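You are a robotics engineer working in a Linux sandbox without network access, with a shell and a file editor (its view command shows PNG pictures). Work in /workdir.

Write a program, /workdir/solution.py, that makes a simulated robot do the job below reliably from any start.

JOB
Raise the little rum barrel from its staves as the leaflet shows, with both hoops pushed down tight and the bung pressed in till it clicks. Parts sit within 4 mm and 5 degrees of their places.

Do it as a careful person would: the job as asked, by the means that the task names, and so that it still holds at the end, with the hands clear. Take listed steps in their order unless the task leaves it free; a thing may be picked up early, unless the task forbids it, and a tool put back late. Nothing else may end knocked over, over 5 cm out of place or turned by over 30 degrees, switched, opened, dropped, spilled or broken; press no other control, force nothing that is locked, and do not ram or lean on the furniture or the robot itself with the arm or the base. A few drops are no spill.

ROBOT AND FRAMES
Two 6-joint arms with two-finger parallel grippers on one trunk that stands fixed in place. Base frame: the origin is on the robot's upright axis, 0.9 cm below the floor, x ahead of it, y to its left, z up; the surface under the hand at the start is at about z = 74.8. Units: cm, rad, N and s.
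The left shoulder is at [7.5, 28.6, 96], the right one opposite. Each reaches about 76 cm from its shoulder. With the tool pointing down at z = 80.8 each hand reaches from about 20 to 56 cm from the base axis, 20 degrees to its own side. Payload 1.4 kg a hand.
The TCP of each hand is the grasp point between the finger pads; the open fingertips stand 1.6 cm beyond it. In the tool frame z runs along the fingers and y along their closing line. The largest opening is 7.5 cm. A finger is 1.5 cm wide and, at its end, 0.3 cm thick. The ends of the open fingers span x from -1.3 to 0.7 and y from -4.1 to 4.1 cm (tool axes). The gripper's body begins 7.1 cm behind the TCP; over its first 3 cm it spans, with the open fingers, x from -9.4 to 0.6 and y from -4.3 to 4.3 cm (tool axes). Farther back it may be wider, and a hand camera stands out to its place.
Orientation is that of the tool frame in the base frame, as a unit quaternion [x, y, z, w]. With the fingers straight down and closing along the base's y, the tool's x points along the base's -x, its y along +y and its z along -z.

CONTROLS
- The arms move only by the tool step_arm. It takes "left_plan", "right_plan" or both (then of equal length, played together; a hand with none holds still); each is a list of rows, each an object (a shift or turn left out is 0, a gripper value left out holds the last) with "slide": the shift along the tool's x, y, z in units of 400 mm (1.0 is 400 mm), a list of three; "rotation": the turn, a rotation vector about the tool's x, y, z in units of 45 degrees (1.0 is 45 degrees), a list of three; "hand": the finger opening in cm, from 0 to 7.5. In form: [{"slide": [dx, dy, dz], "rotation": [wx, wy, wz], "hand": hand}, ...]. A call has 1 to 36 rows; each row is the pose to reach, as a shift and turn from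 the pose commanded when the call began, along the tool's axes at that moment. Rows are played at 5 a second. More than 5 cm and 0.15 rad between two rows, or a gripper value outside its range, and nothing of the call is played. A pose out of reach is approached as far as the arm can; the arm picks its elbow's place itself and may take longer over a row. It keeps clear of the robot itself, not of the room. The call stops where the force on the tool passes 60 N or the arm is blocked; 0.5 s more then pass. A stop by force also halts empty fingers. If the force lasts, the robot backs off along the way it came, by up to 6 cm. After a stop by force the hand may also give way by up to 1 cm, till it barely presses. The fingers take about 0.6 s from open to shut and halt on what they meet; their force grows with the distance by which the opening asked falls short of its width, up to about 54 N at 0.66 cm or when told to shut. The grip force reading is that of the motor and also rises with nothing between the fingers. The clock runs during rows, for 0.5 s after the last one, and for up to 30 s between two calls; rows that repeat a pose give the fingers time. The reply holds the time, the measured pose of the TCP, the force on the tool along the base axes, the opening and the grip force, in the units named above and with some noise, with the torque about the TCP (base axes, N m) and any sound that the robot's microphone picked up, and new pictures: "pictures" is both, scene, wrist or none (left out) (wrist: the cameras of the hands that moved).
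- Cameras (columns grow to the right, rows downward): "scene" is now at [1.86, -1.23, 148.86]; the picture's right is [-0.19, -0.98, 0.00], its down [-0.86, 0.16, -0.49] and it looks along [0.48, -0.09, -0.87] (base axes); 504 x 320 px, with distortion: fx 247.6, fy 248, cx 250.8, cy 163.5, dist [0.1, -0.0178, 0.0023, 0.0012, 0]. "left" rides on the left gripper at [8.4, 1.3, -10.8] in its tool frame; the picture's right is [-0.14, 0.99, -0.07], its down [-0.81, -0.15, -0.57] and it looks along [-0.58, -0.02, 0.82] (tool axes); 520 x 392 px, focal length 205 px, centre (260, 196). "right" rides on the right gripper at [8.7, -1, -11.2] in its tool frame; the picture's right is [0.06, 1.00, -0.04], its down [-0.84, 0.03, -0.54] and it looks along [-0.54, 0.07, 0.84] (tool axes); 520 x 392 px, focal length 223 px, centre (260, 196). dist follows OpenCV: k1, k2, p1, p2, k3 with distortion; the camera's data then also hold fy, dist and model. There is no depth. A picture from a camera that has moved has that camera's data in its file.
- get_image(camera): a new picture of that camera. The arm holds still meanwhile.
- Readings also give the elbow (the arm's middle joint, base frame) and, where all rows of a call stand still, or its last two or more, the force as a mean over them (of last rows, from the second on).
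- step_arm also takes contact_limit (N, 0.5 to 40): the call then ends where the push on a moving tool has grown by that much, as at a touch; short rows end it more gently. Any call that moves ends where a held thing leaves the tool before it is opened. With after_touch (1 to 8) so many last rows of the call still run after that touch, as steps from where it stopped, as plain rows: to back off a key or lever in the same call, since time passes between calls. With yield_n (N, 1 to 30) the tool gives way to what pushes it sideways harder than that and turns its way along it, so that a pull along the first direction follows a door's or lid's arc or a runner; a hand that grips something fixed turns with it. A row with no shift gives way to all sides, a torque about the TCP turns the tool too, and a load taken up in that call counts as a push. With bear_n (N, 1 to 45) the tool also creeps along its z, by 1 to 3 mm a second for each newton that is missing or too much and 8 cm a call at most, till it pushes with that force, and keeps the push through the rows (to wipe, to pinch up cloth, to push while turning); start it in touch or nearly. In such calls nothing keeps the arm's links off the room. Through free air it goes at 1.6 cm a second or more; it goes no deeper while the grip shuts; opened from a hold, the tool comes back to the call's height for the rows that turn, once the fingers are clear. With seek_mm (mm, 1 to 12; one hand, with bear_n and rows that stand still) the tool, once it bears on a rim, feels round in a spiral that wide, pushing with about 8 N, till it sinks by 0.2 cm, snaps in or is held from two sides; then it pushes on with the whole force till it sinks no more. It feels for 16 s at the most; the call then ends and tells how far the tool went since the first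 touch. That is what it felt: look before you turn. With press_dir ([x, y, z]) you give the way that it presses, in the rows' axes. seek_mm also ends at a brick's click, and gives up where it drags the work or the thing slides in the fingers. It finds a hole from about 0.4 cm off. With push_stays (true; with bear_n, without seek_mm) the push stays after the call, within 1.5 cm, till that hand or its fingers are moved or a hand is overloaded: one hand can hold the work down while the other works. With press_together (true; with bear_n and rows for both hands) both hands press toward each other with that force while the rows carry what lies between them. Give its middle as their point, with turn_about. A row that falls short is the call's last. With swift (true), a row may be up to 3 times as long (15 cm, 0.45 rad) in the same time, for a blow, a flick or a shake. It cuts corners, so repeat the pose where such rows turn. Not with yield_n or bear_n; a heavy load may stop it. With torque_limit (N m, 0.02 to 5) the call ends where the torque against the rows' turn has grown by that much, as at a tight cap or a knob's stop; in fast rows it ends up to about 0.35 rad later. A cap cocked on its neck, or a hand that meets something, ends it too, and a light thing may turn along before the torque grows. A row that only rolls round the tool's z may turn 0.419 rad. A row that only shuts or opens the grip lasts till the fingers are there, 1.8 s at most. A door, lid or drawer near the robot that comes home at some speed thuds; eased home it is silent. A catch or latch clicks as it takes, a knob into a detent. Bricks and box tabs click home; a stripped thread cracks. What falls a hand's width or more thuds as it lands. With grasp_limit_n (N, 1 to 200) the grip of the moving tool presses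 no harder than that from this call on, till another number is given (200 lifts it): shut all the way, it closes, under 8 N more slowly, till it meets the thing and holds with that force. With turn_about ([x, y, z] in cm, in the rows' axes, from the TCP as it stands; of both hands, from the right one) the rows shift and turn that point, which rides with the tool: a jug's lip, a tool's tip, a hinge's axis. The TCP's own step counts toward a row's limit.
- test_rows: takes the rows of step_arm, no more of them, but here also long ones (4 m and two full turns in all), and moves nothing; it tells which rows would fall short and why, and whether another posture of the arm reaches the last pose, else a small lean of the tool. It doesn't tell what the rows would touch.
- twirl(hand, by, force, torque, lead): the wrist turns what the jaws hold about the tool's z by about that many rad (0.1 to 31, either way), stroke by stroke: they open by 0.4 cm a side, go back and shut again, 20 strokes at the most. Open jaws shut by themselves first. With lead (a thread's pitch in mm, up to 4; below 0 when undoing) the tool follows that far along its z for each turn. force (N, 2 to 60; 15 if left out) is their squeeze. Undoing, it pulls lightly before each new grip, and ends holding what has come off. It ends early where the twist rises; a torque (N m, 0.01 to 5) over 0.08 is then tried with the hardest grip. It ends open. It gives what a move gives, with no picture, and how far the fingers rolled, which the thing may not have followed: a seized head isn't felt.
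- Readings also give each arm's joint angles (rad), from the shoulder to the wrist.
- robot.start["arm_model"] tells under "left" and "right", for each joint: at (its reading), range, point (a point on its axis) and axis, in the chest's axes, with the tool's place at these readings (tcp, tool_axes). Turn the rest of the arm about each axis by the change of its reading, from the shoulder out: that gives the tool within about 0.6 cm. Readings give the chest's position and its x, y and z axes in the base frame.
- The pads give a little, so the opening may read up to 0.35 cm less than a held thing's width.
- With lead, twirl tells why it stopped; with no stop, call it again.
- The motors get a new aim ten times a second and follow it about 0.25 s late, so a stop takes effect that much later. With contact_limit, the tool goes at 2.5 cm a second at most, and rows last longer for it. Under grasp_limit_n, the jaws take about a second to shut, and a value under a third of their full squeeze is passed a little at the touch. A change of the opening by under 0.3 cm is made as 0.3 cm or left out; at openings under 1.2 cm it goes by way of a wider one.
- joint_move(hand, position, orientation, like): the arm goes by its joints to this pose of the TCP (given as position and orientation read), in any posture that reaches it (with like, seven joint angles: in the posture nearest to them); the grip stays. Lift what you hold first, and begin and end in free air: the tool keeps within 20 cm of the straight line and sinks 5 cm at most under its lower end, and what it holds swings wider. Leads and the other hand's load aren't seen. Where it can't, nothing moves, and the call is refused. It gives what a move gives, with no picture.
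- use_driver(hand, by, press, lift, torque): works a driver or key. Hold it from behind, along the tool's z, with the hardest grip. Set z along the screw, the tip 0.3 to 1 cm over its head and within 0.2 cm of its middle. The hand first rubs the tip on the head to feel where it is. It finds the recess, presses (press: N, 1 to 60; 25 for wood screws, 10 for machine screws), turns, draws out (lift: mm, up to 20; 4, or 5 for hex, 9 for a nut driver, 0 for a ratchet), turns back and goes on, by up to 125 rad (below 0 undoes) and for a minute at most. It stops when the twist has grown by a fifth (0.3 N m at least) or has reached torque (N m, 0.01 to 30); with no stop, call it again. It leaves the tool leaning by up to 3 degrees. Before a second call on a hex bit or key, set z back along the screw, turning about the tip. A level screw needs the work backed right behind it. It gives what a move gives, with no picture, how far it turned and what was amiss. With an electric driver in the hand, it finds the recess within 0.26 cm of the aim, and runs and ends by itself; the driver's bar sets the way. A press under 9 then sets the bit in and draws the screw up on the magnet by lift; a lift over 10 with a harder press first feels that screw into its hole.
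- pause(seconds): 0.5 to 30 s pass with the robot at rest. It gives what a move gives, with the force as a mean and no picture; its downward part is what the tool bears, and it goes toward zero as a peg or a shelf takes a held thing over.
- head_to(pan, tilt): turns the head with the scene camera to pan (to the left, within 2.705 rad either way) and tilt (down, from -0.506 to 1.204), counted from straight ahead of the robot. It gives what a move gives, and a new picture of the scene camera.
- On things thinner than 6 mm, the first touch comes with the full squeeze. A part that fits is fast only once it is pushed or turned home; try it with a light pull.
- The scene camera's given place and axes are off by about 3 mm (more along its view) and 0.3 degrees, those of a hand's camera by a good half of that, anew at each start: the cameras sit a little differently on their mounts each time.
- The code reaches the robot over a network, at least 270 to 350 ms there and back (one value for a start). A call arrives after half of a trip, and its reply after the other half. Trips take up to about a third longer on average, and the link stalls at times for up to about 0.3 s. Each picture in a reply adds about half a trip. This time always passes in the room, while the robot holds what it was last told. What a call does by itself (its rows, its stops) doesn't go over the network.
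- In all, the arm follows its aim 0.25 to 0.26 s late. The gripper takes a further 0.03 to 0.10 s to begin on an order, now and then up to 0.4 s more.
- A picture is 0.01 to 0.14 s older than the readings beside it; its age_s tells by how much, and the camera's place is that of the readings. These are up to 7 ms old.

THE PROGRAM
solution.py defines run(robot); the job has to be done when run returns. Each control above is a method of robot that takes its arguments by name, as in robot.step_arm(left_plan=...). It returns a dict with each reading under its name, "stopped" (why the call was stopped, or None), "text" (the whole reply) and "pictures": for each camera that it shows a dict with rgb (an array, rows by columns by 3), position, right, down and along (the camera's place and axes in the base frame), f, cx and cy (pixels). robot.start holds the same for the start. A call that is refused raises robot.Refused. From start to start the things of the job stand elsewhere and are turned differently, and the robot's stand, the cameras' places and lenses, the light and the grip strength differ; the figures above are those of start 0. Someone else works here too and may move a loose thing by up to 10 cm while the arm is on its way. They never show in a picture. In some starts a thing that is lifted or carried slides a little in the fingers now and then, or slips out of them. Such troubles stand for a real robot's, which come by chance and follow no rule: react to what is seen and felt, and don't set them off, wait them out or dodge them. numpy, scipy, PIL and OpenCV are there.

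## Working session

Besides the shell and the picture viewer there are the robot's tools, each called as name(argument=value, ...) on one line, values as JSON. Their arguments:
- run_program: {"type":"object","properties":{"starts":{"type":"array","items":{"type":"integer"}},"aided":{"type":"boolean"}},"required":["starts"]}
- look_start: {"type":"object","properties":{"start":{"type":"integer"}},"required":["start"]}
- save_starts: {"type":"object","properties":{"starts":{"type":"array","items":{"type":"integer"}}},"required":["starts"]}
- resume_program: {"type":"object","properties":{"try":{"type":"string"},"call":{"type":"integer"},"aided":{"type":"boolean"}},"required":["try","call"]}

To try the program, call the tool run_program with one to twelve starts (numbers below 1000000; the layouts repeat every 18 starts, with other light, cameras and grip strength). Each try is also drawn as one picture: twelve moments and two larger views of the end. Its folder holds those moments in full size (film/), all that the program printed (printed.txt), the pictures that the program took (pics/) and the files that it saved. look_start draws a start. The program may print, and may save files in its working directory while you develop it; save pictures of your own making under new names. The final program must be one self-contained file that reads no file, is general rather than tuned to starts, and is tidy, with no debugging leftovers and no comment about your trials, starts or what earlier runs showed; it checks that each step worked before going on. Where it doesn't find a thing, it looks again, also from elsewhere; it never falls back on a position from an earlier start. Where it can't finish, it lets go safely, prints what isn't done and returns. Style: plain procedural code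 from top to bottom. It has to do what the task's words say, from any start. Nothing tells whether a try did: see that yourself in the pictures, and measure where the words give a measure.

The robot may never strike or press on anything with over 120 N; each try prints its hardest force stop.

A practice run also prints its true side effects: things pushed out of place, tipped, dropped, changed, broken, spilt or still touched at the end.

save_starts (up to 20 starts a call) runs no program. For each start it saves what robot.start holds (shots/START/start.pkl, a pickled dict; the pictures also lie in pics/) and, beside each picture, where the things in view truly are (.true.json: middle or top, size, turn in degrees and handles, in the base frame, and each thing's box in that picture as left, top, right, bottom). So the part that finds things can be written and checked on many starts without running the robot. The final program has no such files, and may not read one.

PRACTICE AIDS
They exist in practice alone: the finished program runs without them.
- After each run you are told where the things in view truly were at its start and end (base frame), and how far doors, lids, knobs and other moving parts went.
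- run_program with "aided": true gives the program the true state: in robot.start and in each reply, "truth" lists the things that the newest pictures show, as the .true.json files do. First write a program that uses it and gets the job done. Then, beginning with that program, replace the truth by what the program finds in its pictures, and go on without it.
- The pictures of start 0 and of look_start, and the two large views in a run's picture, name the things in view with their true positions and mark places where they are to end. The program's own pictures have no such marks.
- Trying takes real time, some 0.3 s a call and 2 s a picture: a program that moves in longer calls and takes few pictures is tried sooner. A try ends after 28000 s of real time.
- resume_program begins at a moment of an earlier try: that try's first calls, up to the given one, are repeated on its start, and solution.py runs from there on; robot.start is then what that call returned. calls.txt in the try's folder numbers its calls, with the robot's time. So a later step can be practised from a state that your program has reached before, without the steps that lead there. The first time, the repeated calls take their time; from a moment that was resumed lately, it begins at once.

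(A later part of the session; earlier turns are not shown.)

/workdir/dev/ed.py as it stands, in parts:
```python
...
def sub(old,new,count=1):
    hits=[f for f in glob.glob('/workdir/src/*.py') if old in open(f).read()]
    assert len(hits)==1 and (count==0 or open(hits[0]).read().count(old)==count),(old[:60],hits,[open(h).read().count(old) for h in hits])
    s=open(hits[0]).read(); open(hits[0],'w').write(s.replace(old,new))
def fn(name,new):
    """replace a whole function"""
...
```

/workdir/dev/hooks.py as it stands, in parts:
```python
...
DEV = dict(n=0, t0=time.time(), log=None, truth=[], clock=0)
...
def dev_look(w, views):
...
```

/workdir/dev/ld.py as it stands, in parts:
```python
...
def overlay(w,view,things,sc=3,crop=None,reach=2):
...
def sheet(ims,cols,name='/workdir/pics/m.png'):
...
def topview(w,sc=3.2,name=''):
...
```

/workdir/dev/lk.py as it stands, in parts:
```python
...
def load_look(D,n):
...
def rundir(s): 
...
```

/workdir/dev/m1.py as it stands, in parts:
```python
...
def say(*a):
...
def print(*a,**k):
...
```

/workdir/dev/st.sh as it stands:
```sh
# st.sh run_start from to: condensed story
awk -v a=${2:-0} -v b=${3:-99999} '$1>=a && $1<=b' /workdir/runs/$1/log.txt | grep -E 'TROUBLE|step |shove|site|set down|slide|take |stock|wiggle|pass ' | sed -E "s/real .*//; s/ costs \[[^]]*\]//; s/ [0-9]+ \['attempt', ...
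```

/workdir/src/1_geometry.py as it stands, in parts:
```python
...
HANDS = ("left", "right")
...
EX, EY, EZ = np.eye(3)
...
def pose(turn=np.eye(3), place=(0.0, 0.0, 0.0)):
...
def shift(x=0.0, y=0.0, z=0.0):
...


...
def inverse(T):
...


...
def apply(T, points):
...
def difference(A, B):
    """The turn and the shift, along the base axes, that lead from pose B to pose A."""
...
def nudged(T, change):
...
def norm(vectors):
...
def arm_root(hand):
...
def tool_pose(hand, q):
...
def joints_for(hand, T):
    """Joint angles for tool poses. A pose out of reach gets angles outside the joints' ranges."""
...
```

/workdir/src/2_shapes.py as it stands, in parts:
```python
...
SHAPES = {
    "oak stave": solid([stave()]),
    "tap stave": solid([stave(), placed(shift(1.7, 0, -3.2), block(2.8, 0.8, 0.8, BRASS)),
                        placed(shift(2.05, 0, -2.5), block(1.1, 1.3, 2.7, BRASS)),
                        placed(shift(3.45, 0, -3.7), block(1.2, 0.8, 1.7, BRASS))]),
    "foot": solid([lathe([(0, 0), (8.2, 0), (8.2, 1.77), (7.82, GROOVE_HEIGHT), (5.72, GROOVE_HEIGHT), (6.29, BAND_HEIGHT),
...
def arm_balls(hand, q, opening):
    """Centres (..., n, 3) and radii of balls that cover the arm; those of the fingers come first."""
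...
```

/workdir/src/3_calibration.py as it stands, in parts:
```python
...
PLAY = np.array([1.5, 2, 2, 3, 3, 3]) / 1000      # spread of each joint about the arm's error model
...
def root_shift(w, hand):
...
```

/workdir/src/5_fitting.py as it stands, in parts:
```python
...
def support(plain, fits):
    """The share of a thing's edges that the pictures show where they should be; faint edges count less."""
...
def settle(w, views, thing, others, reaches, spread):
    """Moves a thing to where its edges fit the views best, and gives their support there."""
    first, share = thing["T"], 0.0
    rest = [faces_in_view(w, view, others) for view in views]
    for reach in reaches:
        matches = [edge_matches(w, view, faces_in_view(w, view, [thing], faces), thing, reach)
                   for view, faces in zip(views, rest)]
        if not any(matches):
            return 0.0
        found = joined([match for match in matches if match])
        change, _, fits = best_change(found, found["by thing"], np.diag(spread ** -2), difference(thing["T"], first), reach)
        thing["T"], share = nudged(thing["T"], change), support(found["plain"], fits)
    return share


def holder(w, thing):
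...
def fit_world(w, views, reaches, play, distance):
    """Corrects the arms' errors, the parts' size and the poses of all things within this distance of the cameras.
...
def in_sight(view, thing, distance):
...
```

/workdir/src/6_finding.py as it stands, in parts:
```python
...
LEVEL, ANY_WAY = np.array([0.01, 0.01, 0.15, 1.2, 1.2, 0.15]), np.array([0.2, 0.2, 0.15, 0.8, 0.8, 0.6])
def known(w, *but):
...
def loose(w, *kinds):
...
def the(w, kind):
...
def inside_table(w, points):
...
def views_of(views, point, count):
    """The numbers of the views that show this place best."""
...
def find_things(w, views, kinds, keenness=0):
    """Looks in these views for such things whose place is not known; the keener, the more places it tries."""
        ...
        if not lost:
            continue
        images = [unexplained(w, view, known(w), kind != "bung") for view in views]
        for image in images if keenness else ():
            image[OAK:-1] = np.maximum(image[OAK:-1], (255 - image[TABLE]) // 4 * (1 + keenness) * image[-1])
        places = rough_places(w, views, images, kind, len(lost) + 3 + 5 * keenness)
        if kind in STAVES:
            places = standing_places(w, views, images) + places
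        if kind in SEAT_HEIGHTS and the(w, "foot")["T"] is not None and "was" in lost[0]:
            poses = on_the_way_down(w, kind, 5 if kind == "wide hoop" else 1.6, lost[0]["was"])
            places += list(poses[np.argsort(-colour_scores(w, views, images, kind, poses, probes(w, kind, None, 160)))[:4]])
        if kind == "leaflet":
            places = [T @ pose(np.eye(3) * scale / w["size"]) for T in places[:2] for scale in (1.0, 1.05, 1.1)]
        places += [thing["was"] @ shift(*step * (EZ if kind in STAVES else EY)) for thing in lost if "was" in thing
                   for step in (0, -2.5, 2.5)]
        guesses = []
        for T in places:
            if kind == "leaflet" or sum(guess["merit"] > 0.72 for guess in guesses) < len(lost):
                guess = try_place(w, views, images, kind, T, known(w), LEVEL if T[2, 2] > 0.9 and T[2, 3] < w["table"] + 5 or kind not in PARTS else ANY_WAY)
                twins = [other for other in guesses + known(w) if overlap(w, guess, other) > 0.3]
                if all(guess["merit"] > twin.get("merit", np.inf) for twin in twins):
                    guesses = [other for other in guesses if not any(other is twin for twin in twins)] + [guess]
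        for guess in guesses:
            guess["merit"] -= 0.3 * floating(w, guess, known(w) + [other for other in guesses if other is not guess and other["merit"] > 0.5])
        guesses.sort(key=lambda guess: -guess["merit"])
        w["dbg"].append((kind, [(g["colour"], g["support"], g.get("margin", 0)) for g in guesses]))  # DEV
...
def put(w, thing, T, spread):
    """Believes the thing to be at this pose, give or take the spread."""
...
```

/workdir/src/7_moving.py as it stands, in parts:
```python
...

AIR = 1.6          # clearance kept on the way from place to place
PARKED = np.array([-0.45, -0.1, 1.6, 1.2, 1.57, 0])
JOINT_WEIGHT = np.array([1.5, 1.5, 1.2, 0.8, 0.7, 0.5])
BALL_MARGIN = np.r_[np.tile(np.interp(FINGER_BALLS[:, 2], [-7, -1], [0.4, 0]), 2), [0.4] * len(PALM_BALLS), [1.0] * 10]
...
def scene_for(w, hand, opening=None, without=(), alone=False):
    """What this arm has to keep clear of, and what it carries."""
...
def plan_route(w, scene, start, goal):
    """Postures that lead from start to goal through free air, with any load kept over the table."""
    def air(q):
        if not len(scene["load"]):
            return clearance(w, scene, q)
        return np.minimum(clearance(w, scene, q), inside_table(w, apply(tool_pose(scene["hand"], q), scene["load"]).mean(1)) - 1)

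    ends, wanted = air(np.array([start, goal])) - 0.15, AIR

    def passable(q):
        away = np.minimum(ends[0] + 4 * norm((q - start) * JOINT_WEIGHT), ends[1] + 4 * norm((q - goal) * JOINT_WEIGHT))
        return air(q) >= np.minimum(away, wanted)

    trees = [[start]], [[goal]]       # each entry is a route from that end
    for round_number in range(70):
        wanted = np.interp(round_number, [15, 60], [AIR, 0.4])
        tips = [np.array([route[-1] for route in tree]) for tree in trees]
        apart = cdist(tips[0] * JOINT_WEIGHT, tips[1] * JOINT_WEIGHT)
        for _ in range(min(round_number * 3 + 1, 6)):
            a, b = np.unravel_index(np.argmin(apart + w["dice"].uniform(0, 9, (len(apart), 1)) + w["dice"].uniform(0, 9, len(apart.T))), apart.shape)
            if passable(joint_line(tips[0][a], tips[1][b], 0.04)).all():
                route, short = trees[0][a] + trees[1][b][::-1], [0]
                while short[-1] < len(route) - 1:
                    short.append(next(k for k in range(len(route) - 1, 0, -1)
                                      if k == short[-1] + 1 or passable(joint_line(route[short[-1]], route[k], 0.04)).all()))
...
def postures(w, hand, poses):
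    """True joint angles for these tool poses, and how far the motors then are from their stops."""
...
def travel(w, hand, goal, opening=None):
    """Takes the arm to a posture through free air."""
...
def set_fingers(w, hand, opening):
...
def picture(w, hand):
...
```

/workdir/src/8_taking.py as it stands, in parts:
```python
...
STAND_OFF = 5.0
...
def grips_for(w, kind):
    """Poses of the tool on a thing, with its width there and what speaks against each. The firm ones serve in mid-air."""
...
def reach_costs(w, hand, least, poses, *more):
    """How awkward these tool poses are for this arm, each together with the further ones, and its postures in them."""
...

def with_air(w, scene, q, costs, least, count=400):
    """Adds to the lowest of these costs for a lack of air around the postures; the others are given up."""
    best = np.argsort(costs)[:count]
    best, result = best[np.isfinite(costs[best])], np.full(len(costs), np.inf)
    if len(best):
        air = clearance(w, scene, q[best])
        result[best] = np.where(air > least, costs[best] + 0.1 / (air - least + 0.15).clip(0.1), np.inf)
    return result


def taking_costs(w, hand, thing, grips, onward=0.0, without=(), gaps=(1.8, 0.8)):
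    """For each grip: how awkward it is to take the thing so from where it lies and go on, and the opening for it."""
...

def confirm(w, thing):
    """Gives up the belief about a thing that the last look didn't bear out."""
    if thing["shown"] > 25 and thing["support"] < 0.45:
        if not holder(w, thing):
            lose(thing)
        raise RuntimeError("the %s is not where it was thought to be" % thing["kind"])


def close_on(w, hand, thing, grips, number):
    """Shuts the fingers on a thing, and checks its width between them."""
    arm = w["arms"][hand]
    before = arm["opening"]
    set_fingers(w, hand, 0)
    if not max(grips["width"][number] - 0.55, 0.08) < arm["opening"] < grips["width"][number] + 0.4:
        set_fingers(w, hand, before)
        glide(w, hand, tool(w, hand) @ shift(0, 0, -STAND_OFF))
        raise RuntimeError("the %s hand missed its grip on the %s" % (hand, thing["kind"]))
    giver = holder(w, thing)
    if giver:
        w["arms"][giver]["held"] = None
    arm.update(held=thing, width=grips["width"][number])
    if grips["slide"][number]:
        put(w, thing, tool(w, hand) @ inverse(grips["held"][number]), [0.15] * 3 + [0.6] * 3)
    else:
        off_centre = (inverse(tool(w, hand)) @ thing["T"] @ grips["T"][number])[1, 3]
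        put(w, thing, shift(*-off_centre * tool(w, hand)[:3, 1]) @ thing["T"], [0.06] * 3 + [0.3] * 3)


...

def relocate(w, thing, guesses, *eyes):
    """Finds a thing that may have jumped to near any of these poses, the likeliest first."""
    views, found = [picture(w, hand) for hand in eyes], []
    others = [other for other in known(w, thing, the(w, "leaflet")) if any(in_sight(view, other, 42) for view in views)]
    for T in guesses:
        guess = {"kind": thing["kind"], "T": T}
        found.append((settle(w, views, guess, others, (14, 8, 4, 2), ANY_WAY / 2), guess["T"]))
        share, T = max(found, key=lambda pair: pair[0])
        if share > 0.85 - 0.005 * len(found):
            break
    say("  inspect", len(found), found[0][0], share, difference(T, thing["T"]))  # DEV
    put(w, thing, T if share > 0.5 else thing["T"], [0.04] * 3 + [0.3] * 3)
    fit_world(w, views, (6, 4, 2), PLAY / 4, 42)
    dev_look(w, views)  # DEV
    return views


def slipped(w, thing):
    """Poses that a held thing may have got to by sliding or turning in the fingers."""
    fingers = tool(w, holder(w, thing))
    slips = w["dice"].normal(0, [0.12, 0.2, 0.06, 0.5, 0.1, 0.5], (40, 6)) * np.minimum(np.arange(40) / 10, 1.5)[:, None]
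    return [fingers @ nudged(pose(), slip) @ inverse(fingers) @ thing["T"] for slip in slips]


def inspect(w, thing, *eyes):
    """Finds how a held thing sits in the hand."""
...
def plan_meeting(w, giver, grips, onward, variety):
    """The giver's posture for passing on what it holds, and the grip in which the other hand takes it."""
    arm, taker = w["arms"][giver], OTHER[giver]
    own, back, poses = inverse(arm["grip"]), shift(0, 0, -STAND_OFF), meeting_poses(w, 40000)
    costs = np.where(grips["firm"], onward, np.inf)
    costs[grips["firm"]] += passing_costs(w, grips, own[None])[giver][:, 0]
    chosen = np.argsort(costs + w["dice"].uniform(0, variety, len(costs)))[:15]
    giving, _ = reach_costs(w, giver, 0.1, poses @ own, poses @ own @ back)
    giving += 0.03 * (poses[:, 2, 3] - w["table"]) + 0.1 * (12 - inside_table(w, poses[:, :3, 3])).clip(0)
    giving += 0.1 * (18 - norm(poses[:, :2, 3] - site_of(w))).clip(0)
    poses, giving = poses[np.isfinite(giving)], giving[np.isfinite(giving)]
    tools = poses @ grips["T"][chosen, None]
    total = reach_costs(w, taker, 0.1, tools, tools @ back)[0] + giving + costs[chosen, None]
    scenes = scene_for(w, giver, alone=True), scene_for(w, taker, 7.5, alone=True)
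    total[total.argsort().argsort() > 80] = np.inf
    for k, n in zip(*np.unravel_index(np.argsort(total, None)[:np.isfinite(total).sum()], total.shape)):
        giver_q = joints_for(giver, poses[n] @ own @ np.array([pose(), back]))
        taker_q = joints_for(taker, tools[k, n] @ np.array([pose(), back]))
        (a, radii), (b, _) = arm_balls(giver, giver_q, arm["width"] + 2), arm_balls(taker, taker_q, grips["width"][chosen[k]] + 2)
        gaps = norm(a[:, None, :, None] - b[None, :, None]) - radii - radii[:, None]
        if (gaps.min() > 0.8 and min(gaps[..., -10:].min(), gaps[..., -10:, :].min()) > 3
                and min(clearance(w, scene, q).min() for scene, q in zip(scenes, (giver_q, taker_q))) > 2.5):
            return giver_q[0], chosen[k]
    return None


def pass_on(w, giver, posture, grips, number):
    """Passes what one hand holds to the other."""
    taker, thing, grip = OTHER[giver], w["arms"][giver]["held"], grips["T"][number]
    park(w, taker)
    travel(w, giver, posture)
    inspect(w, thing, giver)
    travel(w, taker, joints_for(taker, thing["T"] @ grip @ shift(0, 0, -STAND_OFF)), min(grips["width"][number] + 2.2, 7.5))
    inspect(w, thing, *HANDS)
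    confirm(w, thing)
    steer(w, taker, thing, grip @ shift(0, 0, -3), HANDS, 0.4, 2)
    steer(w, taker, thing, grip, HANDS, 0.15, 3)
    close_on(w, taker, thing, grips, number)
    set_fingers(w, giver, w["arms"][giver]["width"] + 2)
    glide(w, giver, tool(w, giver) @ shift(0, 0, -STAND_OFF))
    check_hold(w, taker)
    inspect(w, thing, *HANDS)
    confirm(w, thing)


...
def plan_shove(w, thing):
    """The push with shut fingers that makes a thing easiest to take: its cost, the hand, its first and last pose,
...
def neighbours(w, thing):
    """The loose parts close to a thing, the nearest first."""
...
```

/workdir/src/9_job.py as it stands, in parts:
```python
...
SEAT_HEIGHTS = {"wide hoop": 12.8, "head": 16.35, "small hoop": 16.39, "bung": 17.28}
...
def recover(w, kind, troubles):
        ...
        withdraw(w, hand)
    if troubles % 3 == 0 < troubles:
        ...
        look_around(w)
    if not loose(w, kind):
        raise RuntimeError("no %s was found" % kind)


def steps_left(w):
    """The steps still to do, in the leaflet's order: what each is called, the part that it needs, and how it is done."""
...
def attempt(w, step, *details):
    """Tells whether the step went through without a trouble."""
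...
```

```bash
cd /workdir && awk '$1>=725 && $1<=750' runs/040_start37/log.txt | cut -c1-230; grep -c "left the tool" runs/*/log.txt | grep -v ':0'
```

```text
725   inspect 1 0.93 0.93 [ 0.24 -0.03  0.01 -0.06 -0.16  0.44]
725     look l *oak  92/46 wide 72/158 stav 89/30
725   study o 25 -17.1/-20.3
725 SNAP held real 1269 s, clock 1349, cpu 142, size 1.054
725 pass left [0.17 0.57 1.91 0.87 0.98 1.49] [-1.1  -0.51  7.02] [ 0.19  0.39 -0.9 ]
726      . l [35.03 11.91 84.15] op 4.49 F [ 2 -1 -1] e [-1  3  2 -5  6  1]
728   inspect 1 0.92 0.92 [ 0.    0.   -0.    0.   -0.02  0.04]
728     look l *oak  94/45 foot 92/127
728   study o 36 -17.1/-20.3
729      . r [33.36  0.91 96.01] op 3.88 F [2 0 2] e [-1  6 -1 -1  0 -1]
732   inspect 1 0.94 0.94 [ 0.    0.01 -0.01  0.02 -0.02  0.19]
732     look lr *oak  95/146 oak  66/41 foot 90/206 oak  77/24 head 87/92
732   study o 59 -18.1/-21.3
733      . r [33.7   1.6  94.32] op 3.88 F [1 0 2] e [ 0  1  4 -2  1 -1]
735     look lr *oak  94/145 oak  48/35 foot 92/200 head 91/90
735   steer right miss 0.15 [-0.02 -0.12  0.07] [ 0.13 -0.14 -0.1 ] [0. 0. 0.]
736      . r [34.36  2.79 91.72] op 3.88 F [1 0 3] e [-2  2 -2  4 -4 -4]
738     look lr *oak  92/138 oak  62/28 foot 91/175 head 90/91 stav 96/115
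738   steer right miss 0.07 [ 0.01 -0.03  0.06] [ 0.06  0.11 -0.27] [0. 0. 0.]
739      . r [34.46  2.06 90.97] op 1.60 F [ 1 -1  0] e [ 0  8  1 24 42  3] stopped in row 2 (left hand): the held thing left the tool; the commanded pose is now the measured one
740 TROUBLE the right arm was stopped: stopped in row 2 (left hand): the held thing left the tool; the commanded pose is now the measured one 8 ['attempt', 'raise_stave', 'bring', 'fetch', 'pass_on', 'close_on', 'set_fingers', 'pl
740 SNAP step stave 6 real 1296 s, clock 1374, cpu 143, size 1.054
741      . r [33.14  0.34 94.65] op 1.60 F [-1  0 -3] e [ 1 11 13 34  9 -7]
742      . r [ 32.48 -42.77 106.28] op 1.60 F [-1  4 -4] e [ 4 -5  7  6  9  5]
744      . l [ 32.88  42.76 106.44] op 0.00 F [ 0 -2 -3] e [16  7 -9  6 18  5]
745 TROUBLE the oak stave slipped out of the left hand 6 ['attempt', 'recover', 'withdraw', 'park', 'travel', 'check_hold']
745 SNAP step stave 6 real 1313 s, clock 1391, cpu 143, size 1.054
746      . l [33.65 29.48 98.55] op 0.00 F [3 1 1] e [-2  0 -2  0  3 -7]
749      . l [25.18 40.07 96.77] op 0.00 F [ 0 -1  0] e [3 2 1 2 3 4]
runs/037_start32/log.txt:2
runs/039_start19/log.txt:1
runs/039_start28/log.txt:2
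runs/040_start37/log.txt:2
runs/040_start47/log.txt:1
runs/040_start50/log.txt:1
```

```bash
cd /workdir && cat > /tmp/e1.py <<'EOF'
exec(open('/workdir/dev/ed.py').read())
sub('''    before = arm["opening"]
    set_fingers(w, hand, 0)
''','''    before = arm["opening"]
    if not attempt(w, set_fingers, hand, 0):
        set_fingers(w, hand, 0)
''')
sub('''    """Moves a thing to where its edges fit the views best, and gives their support there."""
    first, share = thing["T"], 0.0
''','''    """Moves a thing to where its edges fit the views best, and gives their support there."""
    first, share, thing["shown"] = thing["T"], 0.0, 0
''')
sub('''        thing["T"], share = nudged(thing["T"], change), support(found["plain"], fits)''',
    '''        thing["T"], thing["shown"], share = nudged(thing["T"], change), len(fits), support(found["plain"], fits)''')
fn('relocate','''
def relocate(w, thing, guesses, *eyes):
    """Finds a thing that may have jumped to near any of these poses, the likeliest first.
    The less of a held thing is in view, the better any pose but the first has to fit."""
    views, found = [picture(w, hand) for hand in eyes], []
    others = [other for other in known(w, thing, the(w, "leaflet")) if any(in_sight(view, other, 42) for view in views)]
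    for T in guesses:
        guess = {"kind": thing["kind"], "T": T}
        share = settle(w, views, guess, others, (14, 8, 4, 2), ANY_WAY / 2)
        found.append((share - bool(found and holder(w, thing)) * 1.25 / np.sqrt(guess["shown"] + 1), guess["T"]))
        share, T = max(found, key=lambda pair: pair[0])
        if share > 0.85 - 0.004 * len(found):
            break
    say("  inspect", len(found), found[0][0], share, difference(T, thing["T"]))  # DEV
    put(w, thing, T if share > 0.5 else thing["T"], [0.04] * 3 + [0.3] * 3)
    fit_world(w, views, (6, 4, 2), PLAY / 4, 42)
    dev_look(w, views)  # DEV
    return views
''')
sub('''    slips = w["dice"].normal(0, [0.12, 0.2, 0.06, 0.5, 0.1, 0.5], (40, 6)) * np.minimum(np.arange(40) / 10, 1.5)[:, None]''',
    '''    slips = w["dice"].normal(0, [0.12, 0.2, 0.06, 0.5, 0.1, 0.5], (80, 6)) * np.interp(np.arange(80), [0, 15, 35, 80], [0, 1.5, 1.5, 3.5])[:, None]''')
sub('''def confirm(w, thing):
    """Gives up the belief about a thing that the last look didn't bear out."""
    if thing["shown"] > 25 and thing["support"] < 0.45:''','''def confirm(w, thing, least=0.45):
    """Gives up the belief about a thing that the last look didn't bear out."""
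    if thing["shown"] > 25 and thing["support"] < least:''')
sub('''    inspect(w, thing, giver)
    travel(w, taker, joints_for(taker, thing["T"] @ grip @ shift(0, 0, -STAND_OFF)), min(grips["width"][number] + 2.2, 7.5))
    inspect(w, thing, *HANDS)
    confirm(w, thing)
''','''    for _ in range(2):
        ready = thing["T"] @ grip @ shift(0, 0, -STAND_OFF)
        travel(w, taker, joints_for(taker, ready), min(grips["width"][number] + 2.2, 7.5))
        inspect(w, thing, *HANDS)
        confirm(w, thing, 0.58)
        if norm(apply(inverse(ready) @ thing["T"] @ grip, -STAND_OFF * EZ)) < 1.2:
            break
''')
sub('''        giver_q = joints_for(giver, poses[n] @ own @ np.array([pose(), back]))
        taker_q = joints_for(taker, tools[k, n] @ np.array([pose(), back]))
''','''        giver_q = joints_for(giver, poses[n] @ own @ shift(0, 0, np.linspace(0, -STAND_OFF, 3)))
        taker_q = joints_for(taker, tools[k, n] @ shift(0, 0, np.linspace(0, -STAND_OFF, 3)))
''')
sub('''        if (gaps.min() > 0.8 and min(''','''        if (gaps.min() > 1.0 and min(''')
fn('clearance','''
def gaps_around(scene, q):
    """For each posture: how far the arm is from the things and from all else, then the same for its load, up to 3 cm."""
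    centres, radii = arm_balls(scene["hand"], q, scene["opening"])
    load = apply(tool_pose(scene["hand"], q), scene["load"])
    centres, radii = np.concatenate([centres, load], 1), np.r_[radii + BALL_MARGIN, np.zeros(load.shape[1])]
    x, y, z = np.moveaxis(centres, -1, 0)
    plate = np.hypot(np.maximum(x - 14.5, 0), np.maximum(abs(z - 85) - 5, 0))
    mast = np.hypot(np.maximum(x - 11, 0), np.maximum(abs(y) - 12, 0))
    things, rest = np.zeros(x.shape), np.minimum(np.minimum(plate, mast), z - scene["floor"])
    for group, reach in ((radii < 1, 4), (radii >= 1, 9)):
        things[:, group] = scene["points"].query(centres[:, group], eps=0.03, distance_upper_bound=reach)[0]
    if scene["other"]:
        apart = cdist(centres.reshape(-1, 3), scene["other"][0]) - scene["other"][1]
        rest = np.minimum(rest, apart.min(1).reshape(x.shape))
    return np.concatenate([part.min(-1, initial=3.0) for part in np.split([things - radii, rest - radii], [len(BALL_MARGIN)], -1)]).T


def clearance(scene, q):
    return gaps_around(scene, np.reshape(q, (-1, 6))).min(1)
'''.replace('np.split([things - radii, rest - radii],','np.split(np.array([things, rest]) - radii,'))
sub('''    """Postures that lead from start to goal through free air, with any load kept over the table."""
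    def air(q):
        if not len(scene["load"]):
            return clearance(w, scene, q)
        return np.minimum(clearance(w, scene, q), inside_table(w, apply(tool_pose(scene["hand"], q), scene["load"]).mean(1)) - 1)

    ends, wanted = air(np.array([start, goal])) - 0.15, AIR

    def passable(q):
        away = np.minimum(ends[0] + 4 * norm((q - start) * JOINT_WEIGHT), ends[1] + 4 * norm((q - goal) * JOINT_WEIGHT))
        return air(q) >= np.minimum(away, wanted)

    trees = [[start]], [[goal]]       # each entry is a route from that end
    for round_number in range(70):
        wanted = np.interp(round_number, [15, 60], [AIR, 0.4])
''','''    """Postures that lead from start to goal through free air, with any load kept over the table."""
    def air(q):
        inside = inside_table(w, apply(tool_pose(scene["hand"], q), scene["load"]).mean(1)) - 1 if len(scene["load"]) else np.full(len(q), 3.0)
        return np.c_[gaps_around(scene, q), inside]

    def passable(q):
        away = [end.min() + care * (end - end.min()) + 4 * norm((q - at) * JOINT_WEIGHT)[:, None] for end, at in zip(ends, (start, goal))]
        return (air(q) >= np.minimum(np.minimum(*away), 0.4 + care * (AIR - 0.4))).all(1)

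    ends, trees = air(np.array([start, goal])) - 0.15, ([[start]], [[goal]])       # each entry of a tree is a route from that end
    for round_number in range(70):
        care = np.interp(round_number, [12, 60], [1, 0])
''')
sub('''AIR = 1.6          # clearance kept on the way from place to place''','''AIR = np.array([1.7, 1.6, 2.8, 1.8, 1.6])      # gaps kept on the way from place to place; the last is from the table's edge''')
import glob,re
for f in glob.glob('/workdir/src/*.py')+glob.glob('/workdir/dev/*.py'):
    s=open(f).read()
    if 'clearance(w, ' in s or 'clearance(w,' in s: open(f,'w').write(s.replace('clearance(w, ','clearance(').replace('clearance(w,','clearance(')); print(f)
sub('''def with_air(w, scene,''','''def with_air(scene,''')
for f in glob.glob('/workdir/src/*.py')+glob.glob('/workdir/dev/*.py'):
    s=open(f).read()
    if 'with_air(w,' in s: open(f,'w').write(s.replace('with_air(w, ','with_air(').replace('with_air(w,','with_air(')); print(f)
sub('''    if not loose(w, kind):
        raise RuntimeError("no %s was found" % kind)''','''    if not loose(w, kind) and steps_left(w)[0][1] == kind:
        raise RuntimeError("no %s was found" % kind)''')
EOF
python3 /tmp/e1.py; grep -n "AIR" src/*.py; ls runs/040_start44 | head -30; sh dev/st.sh 040_start44; cat dev/m1.py; cat dev/all.sh
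```

```text
/workdir/src/9_job.py
/workdir/src/7_moving.py
/workdir/src/8_taking.py
/workdir/src/9_job.py
/workdir/src/8_taking.py
src/7_moving.py:5:AIR = np.array([1.7, 1.6, 2.8, 1.8, 1.6])      # gaps kept on the way from place to place; the last is from the table's edge
src/7_moving.py:74:        return (air(q) >= np.minimum(np.minimum(*away), 0.4 + care * (AIR - 0.4))).all(1)
calls.txt
film
film.png
log.txt
looks
moves.pkl
pics
printed.txt
snap104.pkl
snap144.pkl
snap184.pkl
snap38.pkl
snap48.pkl
snap72.pkl
solution.py
start.pkl
38 stock foot:87 stav:85 stav:87 head:94 o94 o87 o86 o85 o83 tap :84 o79 o77 bung:94 wide:67 smal:80 bung:79
38 SNAP step foot 
38 site [38. 0.] ['head oak stave']
38 take oak stave [35.5 -8.89 75.15] right grip [-1.27 0. -5.03] [1. 0. 0.] 6.66
48 set down oak stave [ 49.57 -38.46 75.31]
60 site [39. 0.] ['head']
60 take head [33.8 3.05 74.67] left grip [-0.2 -0. 2.59] [ 0. 0. -1.] 5.00
72 set down head [30.72 47.4 74.75]
85 site [39. 0.] []
85 slide foot [48.43 11.51] [39. 0.] -0.90 left 0.91
104 site [39.25 0.29] []
104 TROUBLE no way to get at the bung ['ready_foot gather_parts move_part']
104 SNAP step foot 
104 site [39.25 0.29] []
104 TROUBLE no way to get at the bung ['ready_foot gather_parts move_part']
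104 SNAP step foot 
144 stock foot:87 stav:90 stav:83 head:94 o92 o91 o85 o88 o93 tap :88 o93 o81 bung:94 wide:69 smal:81 bung:79
144 site [39.25 0.32] []
144 TROUBLE no way to get at the bung ['ready_foot gather_parts move_part']
144 SNAP step foot 
144 site [39.25 0.32] []
144 TROUBLE no way to get at the bung ['ready_foot gather_parts move_part']
144 SNAP step foot 
184 stock foot:88 stav:84 stav:87 head:94 o94 o92 o87 o86 o90 tap :90 o88 o82 bung:95 wide:67 smal:81 bung:82
184 site [39.25 0.32] []
184 TROUBLE no way to get at the bung ['ready_foot gather_parts move_part']
exec(open('/workdir/dev/mock.py').read())
VERB=sys.argv[1]=='v'; _s2=say; OUT=[]
def say(*a):
    if a[0] in('shove','set down'): OUT.append(a[0][:3]+':'+a[1][:4]+('%d,%d'%tuple(a[2][:2])))
    if a[0]=='pass': OUT.append('p')
    if a[0]=='TROUBLE': OUT.append('[%s %s]'%(a[1],'/'.join(a[3][2:])))
    if a[0]=='SNAP' and a[1].startswith('step'): OUT.append('|'+(a[1][-1] if 'stave' in a[1] else a[1][5:9]))
    _s2(*a)
_p=print
def print(*a,**k):
    if a[0]!='Trouble:': _p(*a,**k)
for s in map(int,sys.argv[2:]):
    w,th=mock_world(s); t=time.time(); OUT.clear()
    MOST_TROUBLES=3; build(w); OUT.append([x[0] for x in steps_left(w)][:1])
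    print(s,'%.0fs'%(time.time()-t),w['robot'].calls,*OUT,flush=True)
cd /workdir; python3 $1 $2 0 1 2 3 4 5 6 7 8 > /tmp/a.txt 2>&1 & python3 $1 $2 9 10 11 12 13 14 15 16 17 >/tmp/b.txt 2>&1; wait; cat /tmp/a.txt /tmp/b.txt
```

```bash
cd /workdir && cat > /tmp/t44.py <<'EOF'
exec(open('/workdir/dev/ld.py').read())
w=pickle.load(open('/workdir/runs/040_start44/snap184.pkl','rb')); w['grips']={}
b=the(w,'bung'); print(b['T'].round(2), w['table'], w['size'], the(w,'bung block')['T'][:3,3], the(w,'foot')['T'][:3,3])
print('neigh',[(t['kind'],t['T'][:3,3]) for t in neighbours(w,b)])
g=grips_for(w,'bung')
for hand in HANDS:
    print(hand, arm_root(hand), root_shift(w,hand))
    P=b['T']@g['T']
    q,room=postures(w,hand,P); print(' reach',(room>0.02).sum(), room.max())
    c,q=reach_costs(w,hand,0.02,P,P@shift(0,0,-5),shift(-1,0,3)@P); print(' all',np.isfinite(c).sum())
    ok=np.isfinite(c)
    if ok.any():
        sc=scene_for(w,hand,4.0,(),True); print(np.c_[clearance(sc,q[ok]),c[ok],g['cost'][ok],P[ok][:,:3,2],P[ok][:,:3,1]])
    print(taking_costs(w,hand,b,g)[0].min())
print(plan_shove(w,b)[:2])
sheet([topview(w,5)],1)
EOF
python3 /tmp/t44.py
```

```text
[[-0.83 -0.06 -0.56 71.35]
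 [ 0.12 -0.99 -0.08 -5.9 ]
 [-0.55 -0.13  0.83 74.97]
 [ 0.    0.    0.    1.  ]] 74.7474163894237 0.9655757886925637 [ 47.36 -24.19  75.7 ] [39.25  0.32 74.79]
neigh []
left [ 6. 30. 96.] [ 0.7  -0.02 -0.06]
 reach 222 0.29447457642537345
 all 220
[[-4.51  0.58  4.04 ...  0.32  0.91 -0.28]
 [-4.96  0.51  5.24 ...  0.4   0.81 -0.43]
 [-5.25  0.57  5.84 ...  0.44  0.74 -0.5 ]
 ...
 [-2.98  1.57  5.33 ... -0.21 -0.25 -0.95]
 [-2.97  1.55  4.04 ...  0.39  0.31  0.87]
 [-5.51  1.6   6.2  ... -0.04 -0.37 -0.93]]
inf
right [  6. -30.  96.] [-1.37  0.11  0.18]
 reach 434 0.5901819429767368
 all 430
[[-4.15  0.8   6.35 ... -0.4   0.56  0.73]
 [-6.86  0.27  6.44 ... -0.4   0.56  0.73]
 [-3.45  0.55  5.75 ... -0.36  0.63  0.68]
 ...
 [-2.99  0.22  3.95 ... -0.03  0.77  0.63]
 [-4.94  0.14  4.04 ... -0.03  0.77  0.63]
 [-3.51  0.36  1.04 ...  0.27  0.92  0.27]]
inf
(inf,)
```

View /workdir/pics/m.png

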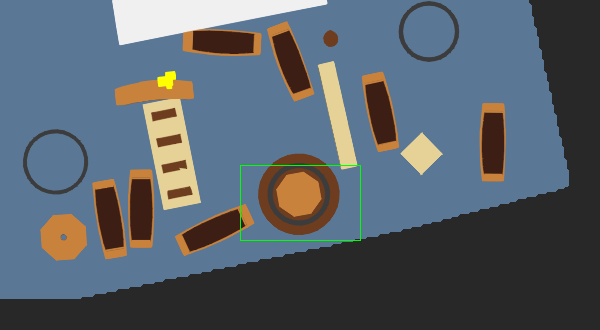

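```bash
cd /workdir && cat dev/lk.py; cat > /tmp/t.py <<'EOF'
import pickle
d=pickle.load(open('/workdir/runs/040_start44/start.pkl','rb'))
for t in d[1]: print(t['name'],t['centre'],t.get('size'),t.get('yaw'),t.get('foot_top_z'))
EOF
python3 /tmp/t.py; ls shots | head -50 | tr '\n' ' '; ls runs/040_start44/pics | head; cat > /tmp/t2.py <<'EOF'
import json,glob
for s in sorted(int(x.split('/')[-1]) for x in glob.glob('/workdir/shots/*')):
    th={}
    for f in glob.glob('/workdir/shots/%d/pics/*.true.json'%s):
        d=json.load(open(f)); d=d if isinstance(d,list) else d.get('things')
        for t in d: th[t['name'],tuple(t['centre'])]=t
    print(s,[(t['centre'],t['size']) for t in th.values() if t['name']=='barrel bung'],[(t['centre']) for t in th.values() if t['name']=='bung block'])
EOF
python3 /tmp/t2.py
```

```text
# lk.py run cols scale call[l|r][:x0,y0,x1,y1] ...
exec(open('/workdir/dev/ld.py').read())
def load_look(D,n):
    d=pickle.load(open(f'{D}/looks/{n}.pkl','rb')); w=dict(d,dice=np.random.default_rng(0),dbg=[]); w['doubt']=w['doubt'].astype(float); V=[]; w['inside']=d['inside'].astype(np.float32) if 'inside' in d else pickle.load(open(glob.glob(D+'/snap*')[0],'rb'))['inside']
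    for v in d['views']:
        calls=[int(l.split()[0]) for l in open(D+'/calls.txt') if 'get_image' in l]; F=sorted(glob.glob(D+'/pics/*.png'),key=lambda f:int(f.split('/')[-1].split('_')[0]))
        rgb=cv2.imread(F[calls.index(v['call']-int(os.environ.get('K',0)))-len(calls)])[...,::-1]
        V.append(new_view(w,v['hand'],dict(rgb=rgb,f=v['f'],cx=v['centre'][0]+.5,cy=v['centre'][1]+.5))|v)
    return w,V
def rundir(s): 
    a=s.split('_'); return sorted(glob.glob('/workdir/runs/%03d_*%s'%(int(a[0]),'start'+a[1] if len(a)>1 else '')))[0]
if __name__=='__main__':
    D=rundir(sys.argv[1]); ims=[]; sc=float(sys.argv[3])
    for a in sys.argv[4:]:
        a,_,crop=a.partition(':'); n=int(a.rstrip('lr-')); w,V=load_look(D,n)
        for v in V:
            if a.rstrip('-')[-1] in 'lr' and v['hand'][0]!=a.rstrip('-')[-1]: continue
            im=dev_overlay(w,v,sc) if a[-1]!='-' else cv2.resize(v['rgb'][...,::-1],None,fx=sc,fy=sc,interpolation=cv2.INTER_CUBIC)
            if crop: c=[int(sc*int(x)) for x in crop.split(',')]; im=im[c[1]:c[3],c[0]:c[2]].copy()
            cv2.putText(im,str(n)+v['hand'][0],(3,14),0,.5,(0,255,255)); ims.append(im)
    sheet(ims,int(sys.argv[2]))
barrel foot [48.6, 11.8, 77.1] [16.0, 16.0, 4.9] -74.0 [74.6, 79.5]
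tap stave [61.1, 29.8, 77.7] [4.8, 5.6, 15.2] 6.0 [74.0, 81.4]
oak stave [32.3, 17.5, 75.7] [4.8, 2.3, 15.2] 25.0 [74.5, 77.0]
oak stave [34.4, 38.5, 75.7] [4.8, 2.3, 15.2] -80.0 [74.5, 77.0]
oak stave [36.5, 32.2, 75.7] [4.8, 2.3, 15.2] 90.0 [74.5, 77.0]
oak stave [56.0, -15.7, 75.7] [4.8, 2.3, 15.2] 102.0 [74.5, 77.0]
oak stave [35.9, -8.5, 75.7] [4.8, 2.3, 15.2] 130.0 [74.5, 77.0]
oak stave [69.9, 16.1, 75.7] [4.8, 2.3, 15.2] 178.0 [73.9, 77.5]
oak stave [66.1, 2.4, 75.7] [4.8, 2.3, 15.2] 111.0 [74.3, 77.2]
wide hoop [45.8, 49.3, 75.5] [12.8, 12.8, 1.7] -147.0 [74.6, 76.3]
small hoop [72.1, -25.3, 75.3] [11.8, 11.8, 1.4] -133.0 [74.6, 76.0]
barrel head [34.0, 3.3, 75.7] [8.7, 8.7, 2.3] 54.0 [74.6, 76.9]
bung block [47.6, -23.9, 75.6] [5.7, 5.7, 2.1] -135.0 [74.6, 76.7]
stave block [47.5, 26.1, 76.1] [7.2, 21.3, 3.0] -79.0 [74.6, 77.6]
stave block [55.2, -7.1, 78.2] [7.2, 21.3, 3.0] -77.0 [74.6, 81.8]
0 1 10 11 12 13 14 15 16 17 18 2 20 21 22 23 3 31 32 34 4 5 6 7 8 9 000_left.json
000_left.png
000_right.json
000_right.png
000_scene.json
000_scene.png
004_left.json
004_left.png
007_left.json
007_left.png
0 [([26.5, -44.4, 76.3], [2.7, 2.7, 3.0])] [[30.2, -34.6, 75.9]]
1 [([24.3, -25.1, 75.8], [2.7, 2.7, 3.0])] [[30.2, -32.8, 75.4]]
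2 [([31.4, -12.3, 75.0], [2.6, 2.6, 2.9])] [[42.6, -29.4, 76.6]]
3 [([46.7, -20.2, 75.8], [2.5, 2.5, 2.8])] [[33.5, -29.3, 75.5]]
4 [([44.5, -21.1, 75.2], [2.4, 2.4, 2.7])] [[36.3, -18.7, 74.9]]
5 [([22.8, -28.8, 75.7], [2.7, 2.7, 3.0])] [[20.6, -36.5, 75.3]]
6 [([40.8, -43.0, 76.3], [2.6, 2.6, 2.9])] [[41.4, -35.4, 75.9]]
7 [([36.8, -40.0, 76.0], [2.4, 2.4, 2.7])] [[31.0, -45.2, 75.6]]
8 [] [[47.6, -23.9, 75.6]]
9 [([36.4, 0.9, 76.1], [2.5, 2.5, 2.8])] [[40.9, -18.5, 75.8]]
10 [([29.8, -38.9, 75.7], [2.5, 2.5, 2.8])] [[35.2, -42.2, 75.3]]
11 [([28.8, -38.7, 75.7], [2.5, 2.5, 2.8])] [[36.9, -41.0, 75.4]]
12 [([22.8, -30.4, 76.2], [2.4, 2.4, 2.7])] [[26.8, -36.7, 77.7]]
13 [([33.6, -26.3, 74.4], [2.5, 2.5, 2.8])] [[31.3, -43.0, 74.0]]
14 [([33.7, -22.5, 75.9], [2.7, 2.7, 3.1])] [[35.4, -29.3, 75.5]]
15 [([21.9, -15.8, 75.9], [2.5, 2.5, 2.8])] [[35.4, -35.9, 75.6]]
16 [([26.8, -24.7, 75.2], [2.5, 2.5, 2.8])] [[28.5, -35.8, 74.9]]
17 [([31.5, -26.8, 75.2], [2.8, 2.8, 3.1])] [[36.6, -34.4, 74.9]]
18 [([26.5, -44.4, 76.3], [2.7, 2.7, 3.0])] [[30.2, -34.6, 75.9]]
20 [([31.4, -12.3, 75.0], [2.6, 2.6, 2.9])] [[42.6, -29.4, 76.6]]
21 [([46.7, -20.2, 75.8], [2.5, 2.5, 2.8])] [[33.5, -29.3, 75.5]]
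22 [([44.5, -21.1, 75.2], [2.4, 2.4, 2.7])] [[36.3, -18.7, 74.9]]
23 [([22.8, -28.8, 75.7], [2.7, 2.7, 3.0])] [[20.6, -36.5, 75.3]]
31 [([33.6, -26.3, 74.4], [2.5, 2.5, 2.8])] [[31.3, -43.0, 74.0]]
32 [([33.7, -22.5, 75.9], [2.7, 2.7, 3.1])] [[35.4, -29.3, 75.5]]
34 [([26.8, -24.7, 75.2], [2.5, 2.5, 2.8])] [[28.5, -35.8, 74.9]]
```

```bash
cd /workdir && cat > /tmp/t.py <<'EOF'
import pickle,glob
for D in glob.glob('/workdir/runs/*_start44')+glob.glob('/workdir/runs/*_start26')+glob.glob('/workdir/runs/*_start8'):
    S=set()
    for f in glob.glob(D+'/looks/*.pkl'):
        d=pickle.load(open(f,'rb'))
        for t in d['truth']:
            if t['name']=='barrel bung': S.add(str((t['centre'],t['foot_top_z'],t['yaw'])))
    try:
        st,log=pickle.load(open(D+'/log.pkl','rb'))
        for l in log:
            for t in l['r'].get('truth',[]):
                if t['name']=='barrel bung': S.add(str((t['centre'],t['foot_top_z'],t['yaw'])))
    except Exception as e: pass
    print(D,list(S)[:4])
EOF
python3 /tmp/t.py; cat > /tmp/t3.py <<'EOF'
import sys
sys.argv=['x']
__name__='x'
exec(open('/workdir/dev/lk.py').read())
w,V=load_look(rundir('40_44'),184)
b=the(w,'bung')
ims=[]
for k in views_of(V,b['T'][:3,3],8):
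    ims.append(overlay(w,V[k],[b],5,(b['T'][:3,3],(300,260))))
sheet(ims,4)
EOF
python3 /tmp/t3.py
```

```text
/workdir/runs/040_start44 ['([70.6, -5.7, 76.0], [74.6, 77.4], -68.0)']
/workdir/runs/039_start26 ['([70.6, -5.7, 76.0], [74.6, 77.4], -68.0)']
/workdir/runs/010_start8 ['([70.6, -5.7, 76.0], [74.6, 77.4], -68.0)']
```

View /workdir/pics/m.png

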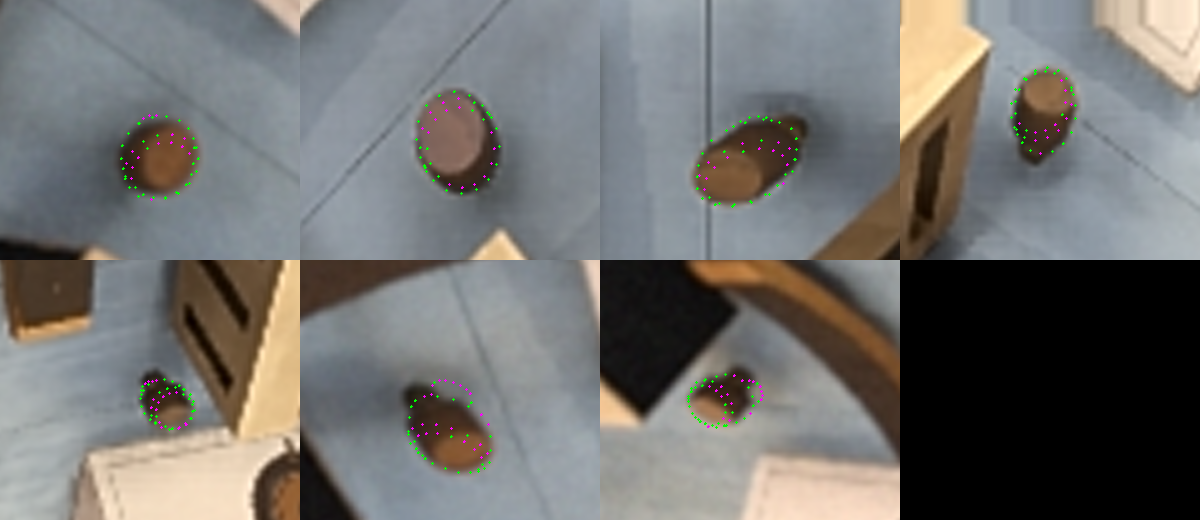

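```bash
cd /workdir && cat > /tmp/e2.py <<'EOF'
exec(open('/workdir/dev/ed.py').read())
sub('''        if kind in SEAT_HEIGHTS and the(w, "foot")["T"] is not None and "was" in lost[0]:''','''        if kind == "bung":
            places += [shift(*apply(T, 1.8 * EZ)[:2], w["table"]) for T in places if T[2, 2] < 0.9]
        if kind in SEAT_HEIGHTS and the(w, "foot")["T"] is not None and "was" in lost[0]:''')
sub('''            if kind == "leaflet" or sum(guess''','''            if kind in ("leaflet", "bung") or sum(guess''')
EOF
python3 /tmp/e2.py; cat > dev/b1.py <<'EOF'
import sys
A=sys.argv[1:]
__name__='x'
exec(open('/workdir/dev/lk.py').read())
for D in sorted(sum([glob.glob('/workdir/runs/%s_*'%a) for a in A],[])):
    if not os.path.exists(D+'/looks/38.pkl'): continue
    w,V=load_look(D,38)
    b=the(w,'bung'); old=b['T'] if b['T'] is not None else pose(); s0=b.get('support',0); b['T']=None; b.pop('was',None)
    find_things(w,V,['bung']); 
    if b['T'] is None: print(D[-12:],'none',w['dbg']); continue
    fit_world(w,V,(4,2),PLAY,60)
    print(D[-12:],'old',np.degrees(np.arccos(old[2,2])).round(),old[:3,3],round(s0,2),'new',np.degrees(np.arccos(b['T'][2,2])).round(),b['T'][:3,3],round(b['support'],2),np.array(w['dbg'][-1][1])[:3,:2].ravel())
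EOF
python3 dev/b1.py 039 040
```

```text
/039_start19 none [('bung', [(np.float64(0.5724448397113336), np.float64(0.9048812711849568), 0), (np.float64(0.4704617395594558), np.float64(0.19508519736745505), 0), (np.float64(0.45113661164464236), np.float64(0.13862410975354275), 0)])]
/039_start24 old 1.0 [ 40.48 -43.15  74.93] 0.89 new 2.0 [ 40.54 -43.17  74.92] 0.9 [0.69 0.9 ]
/039_start25 old 1.0 [ 36.63 -40.15  74.57] 0.93 new 0.0 [ 36.63 -40.13  74.56] 0.92 [0.61 0.93 0.52 0.24 0.47 0.26]
/039_start26 old 11.0 [70.83 -5.92 74.68] 0.87 new 1.0 [70.4  -6.   74.73] 0.91 [0.73 0.91 0.42 0.38]
/039_start27 old 68.0 [36.43 -0.84 76.22] 0.71 new 0.0 [36.11  0.84 74.98] 0.91 [0.66 0.91 0.55 0.3  0.53 0.33]
/039_start28 old 0.0 [ 29.66 -38.91  74.29] 0.93 new 1.0 [ 29.62 -38.92  74.28] 0.92 [0.64 0.93]
/039_start29 old 3.0 [ 28.9  -38.44  74.25] 0.92 new 1.0 [ 28.87 -38.57  74.25] 0.92 [0.75 0.92]
/040_start37 old 46.0 [ 24.64 -24.    75.19] 0.57 new 0.0 [ 23.85 -25.24  74.59] 0.91 [0.46 0.92 0.5  0.33 0.51 0.13]
/040_start42 old 8.0 [ 40.73 -42.89  74.88] 0.83 new 1.0 [ 40.52 -43.16  74.83] 0.86 [0.72 0.88]
/040_start43 old 1.0 [ 36.51 -40.32  74.76] 0.92 new 1.0 [ 36.5  -40.35  74.75] 0.93 [0.79 0.92 0.57 0.37]
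/040_start44 old 35.0 [71.36 -5.82 75.02] 0.8 new 1.0 [70.32 -6.05 74.59] 0.92 [0.71 0.93]
/040_start46 old 5.0 [ 29.36 -39.04  74.39] 0.92 new 1.0 [ 29.46 -39.    74.39] 0.91 [0.67 0.91 0.44 0.36]
/040_start47 old 4.0 [ 28.69 -38.56  74.17] 0.92 new 1.0 [ 28.75 -38.54  74.18] 0.92 [0.7  0.93 0.49 0.3 ]
/040_start49 old 2.0 [ 33.27 -26.28  73.16] 0.94 new 0.0 [ 33.31 -26.26  73.16] 0.94 [0.73 0.94 0.46 0.18]
/040_start50 old 0.0 [ 33.8  -22.35  74.41] 0.91 new 0.0 [ 33.81 -22.37  74.42] 0.91 [0.75 0.91]
```

```bash
cd /workdir && cat > /tmp/t.py <<'EOF'
import sys
__name__='x'
exec(open('/workdir/dev/lk.py').read())
for D in sorted(glob.glob('/workdir/runs/0[34]*')):
    if not os.path.exists(D+'/looks/38.pkl'): continue
    d=pickle.load(open(D+'/looks/38.pkl','rb'))
    if 'inside' not in d: continue
    d['inside']=d['inside'].astype(np.float32)
    print(D[-12:],[(t['kind'],float(inside_table(d,t['T'][:3,3]).round(1))) for t in known(d) if inside_table(d,t['T'][:3,3])<5 and t['kind']!='leaflet'])
print({k:round(SHAPES[k]['radius'],1) for k in SHAPES})
EOF
python3 /tmp/t.py; cat dev/det.sh
```

```text
/034_start18 []
/034_start20 [('oak stave', 4.300000190734863), ('bung', 3.299999952316284)]
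/034_start31 []
/034_start32 [('oak stave', 3.5)]
/037_start18 []
/037_start21 [('oak stave', 4.5)]
/037_start22 [('oak stave', 3.299999952316284)]
/037_start23 [('oak stave', 0.699999988079071)]
/037_start32 [('oak stave', 3.5)]
/037_start34 []
/039_start19 [('oak stave', 3.200000047683716), ('bung', 3.4000000953674316)]
/039_start24 [('oak stave', 4.300000190734863), ('oak stave', 3.299999952316284)]
/039_start25 [('oak stave', 3.0)]
/039_start26 []
/039_start27 [('tap stave', 4.699999809265137), ('oak stave', 4.800000190734863)]
/039_start28 [('oak stave', 3.700000047683716)]
/039_start29 []
/040_start37 [('oak stave', 3.4000000953674316), ('tap stave', 4.199999809265137), ('bung', 3.0999999046325684)]
/040_start42 [('oak stave', 4.400000095367432), ('oak stave', 3.299999952316284)]
/040_start43 []
/040_start44 []
/040_start46 [('oak stave', 3.5)]
/040_start47 [('bung', 4.800000190734863)]
/040_start49 [('oak stave', 2.5)]
/040_start50 [('oak stave', 3.5)]
{'oak stave': np.float64(8.2), 'tap stave': np.float64(8.2), 'foot': np.float64(8.4), 'wide hoop': np.float64(6.6), 'small hoop': np.float64(6.1), 'head': np.float64(4.9), 'bung': np.float64(3.0), 'stave block': np.float64(11.7), 'bung block': np.float64(4.3), 'leaflet': np.float64(37.0)}
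# det.sh mode [starts]
cd /workdir; m=$1; shift; L=${*:-$(seq 0 17) $(ls runs | sed 's/.*start//' | sort -nu | awk '$1>17')}
echo $L | tr ' ' '\n' | xargs -P2 -n3 python3 dev/t7.py $m 2>&1 | sort -n -s -k1,1
```

```bash
cd /workdir && cat > /tmp/t3.py <<'EOF'
import sys
sys.argv=['x']
__name__='x'
exec(open('/workdir/dev/lk.py').read())
w,V=load_look(rundir('39_19'),38)
b=the(w,'bung'); print(b['T'],b['support'],w['table']); old=dict(b)
b['T']=None
_f=floating
def floating(w,t,o):
    print(t['T'][:3,3],t['T'][:3,2],inside_table(w,t['T'][:3,3]),t['merit']); return _f(w,t,o)
find_things(w,V,['bung'])
ims=[]
for k in views_of(V,old['T'][:3,3],4):
    ims.append(overlay(w,V[k],[old],3,(old['T'][:3,3],(300,260))))
sheet(ims,4)
EOF
python3 /tmp/t3.py
```

```text
[[ -0.58   0.62  -0.53  24.94]
 [ -0.45  -0.79  -0.42 -24.43]
 [ -0.67  -0.     0.74  74.94]
 [  0.     0.     0.     1.  ]] 0.5705052438542008 74.3980284911651
[ 88.08 -56.5   74.52] [0. 0. 1.] -99.0 0.2427949437172426
[ 89.42 -52.8   74.6 ] [-0.01 -0.    1.  ] -99.0 0.28687737809812197
[ 23.82 -25.27  74.4 ] [0. 0. 1.] 2.4786987 0.7940691273604158
```

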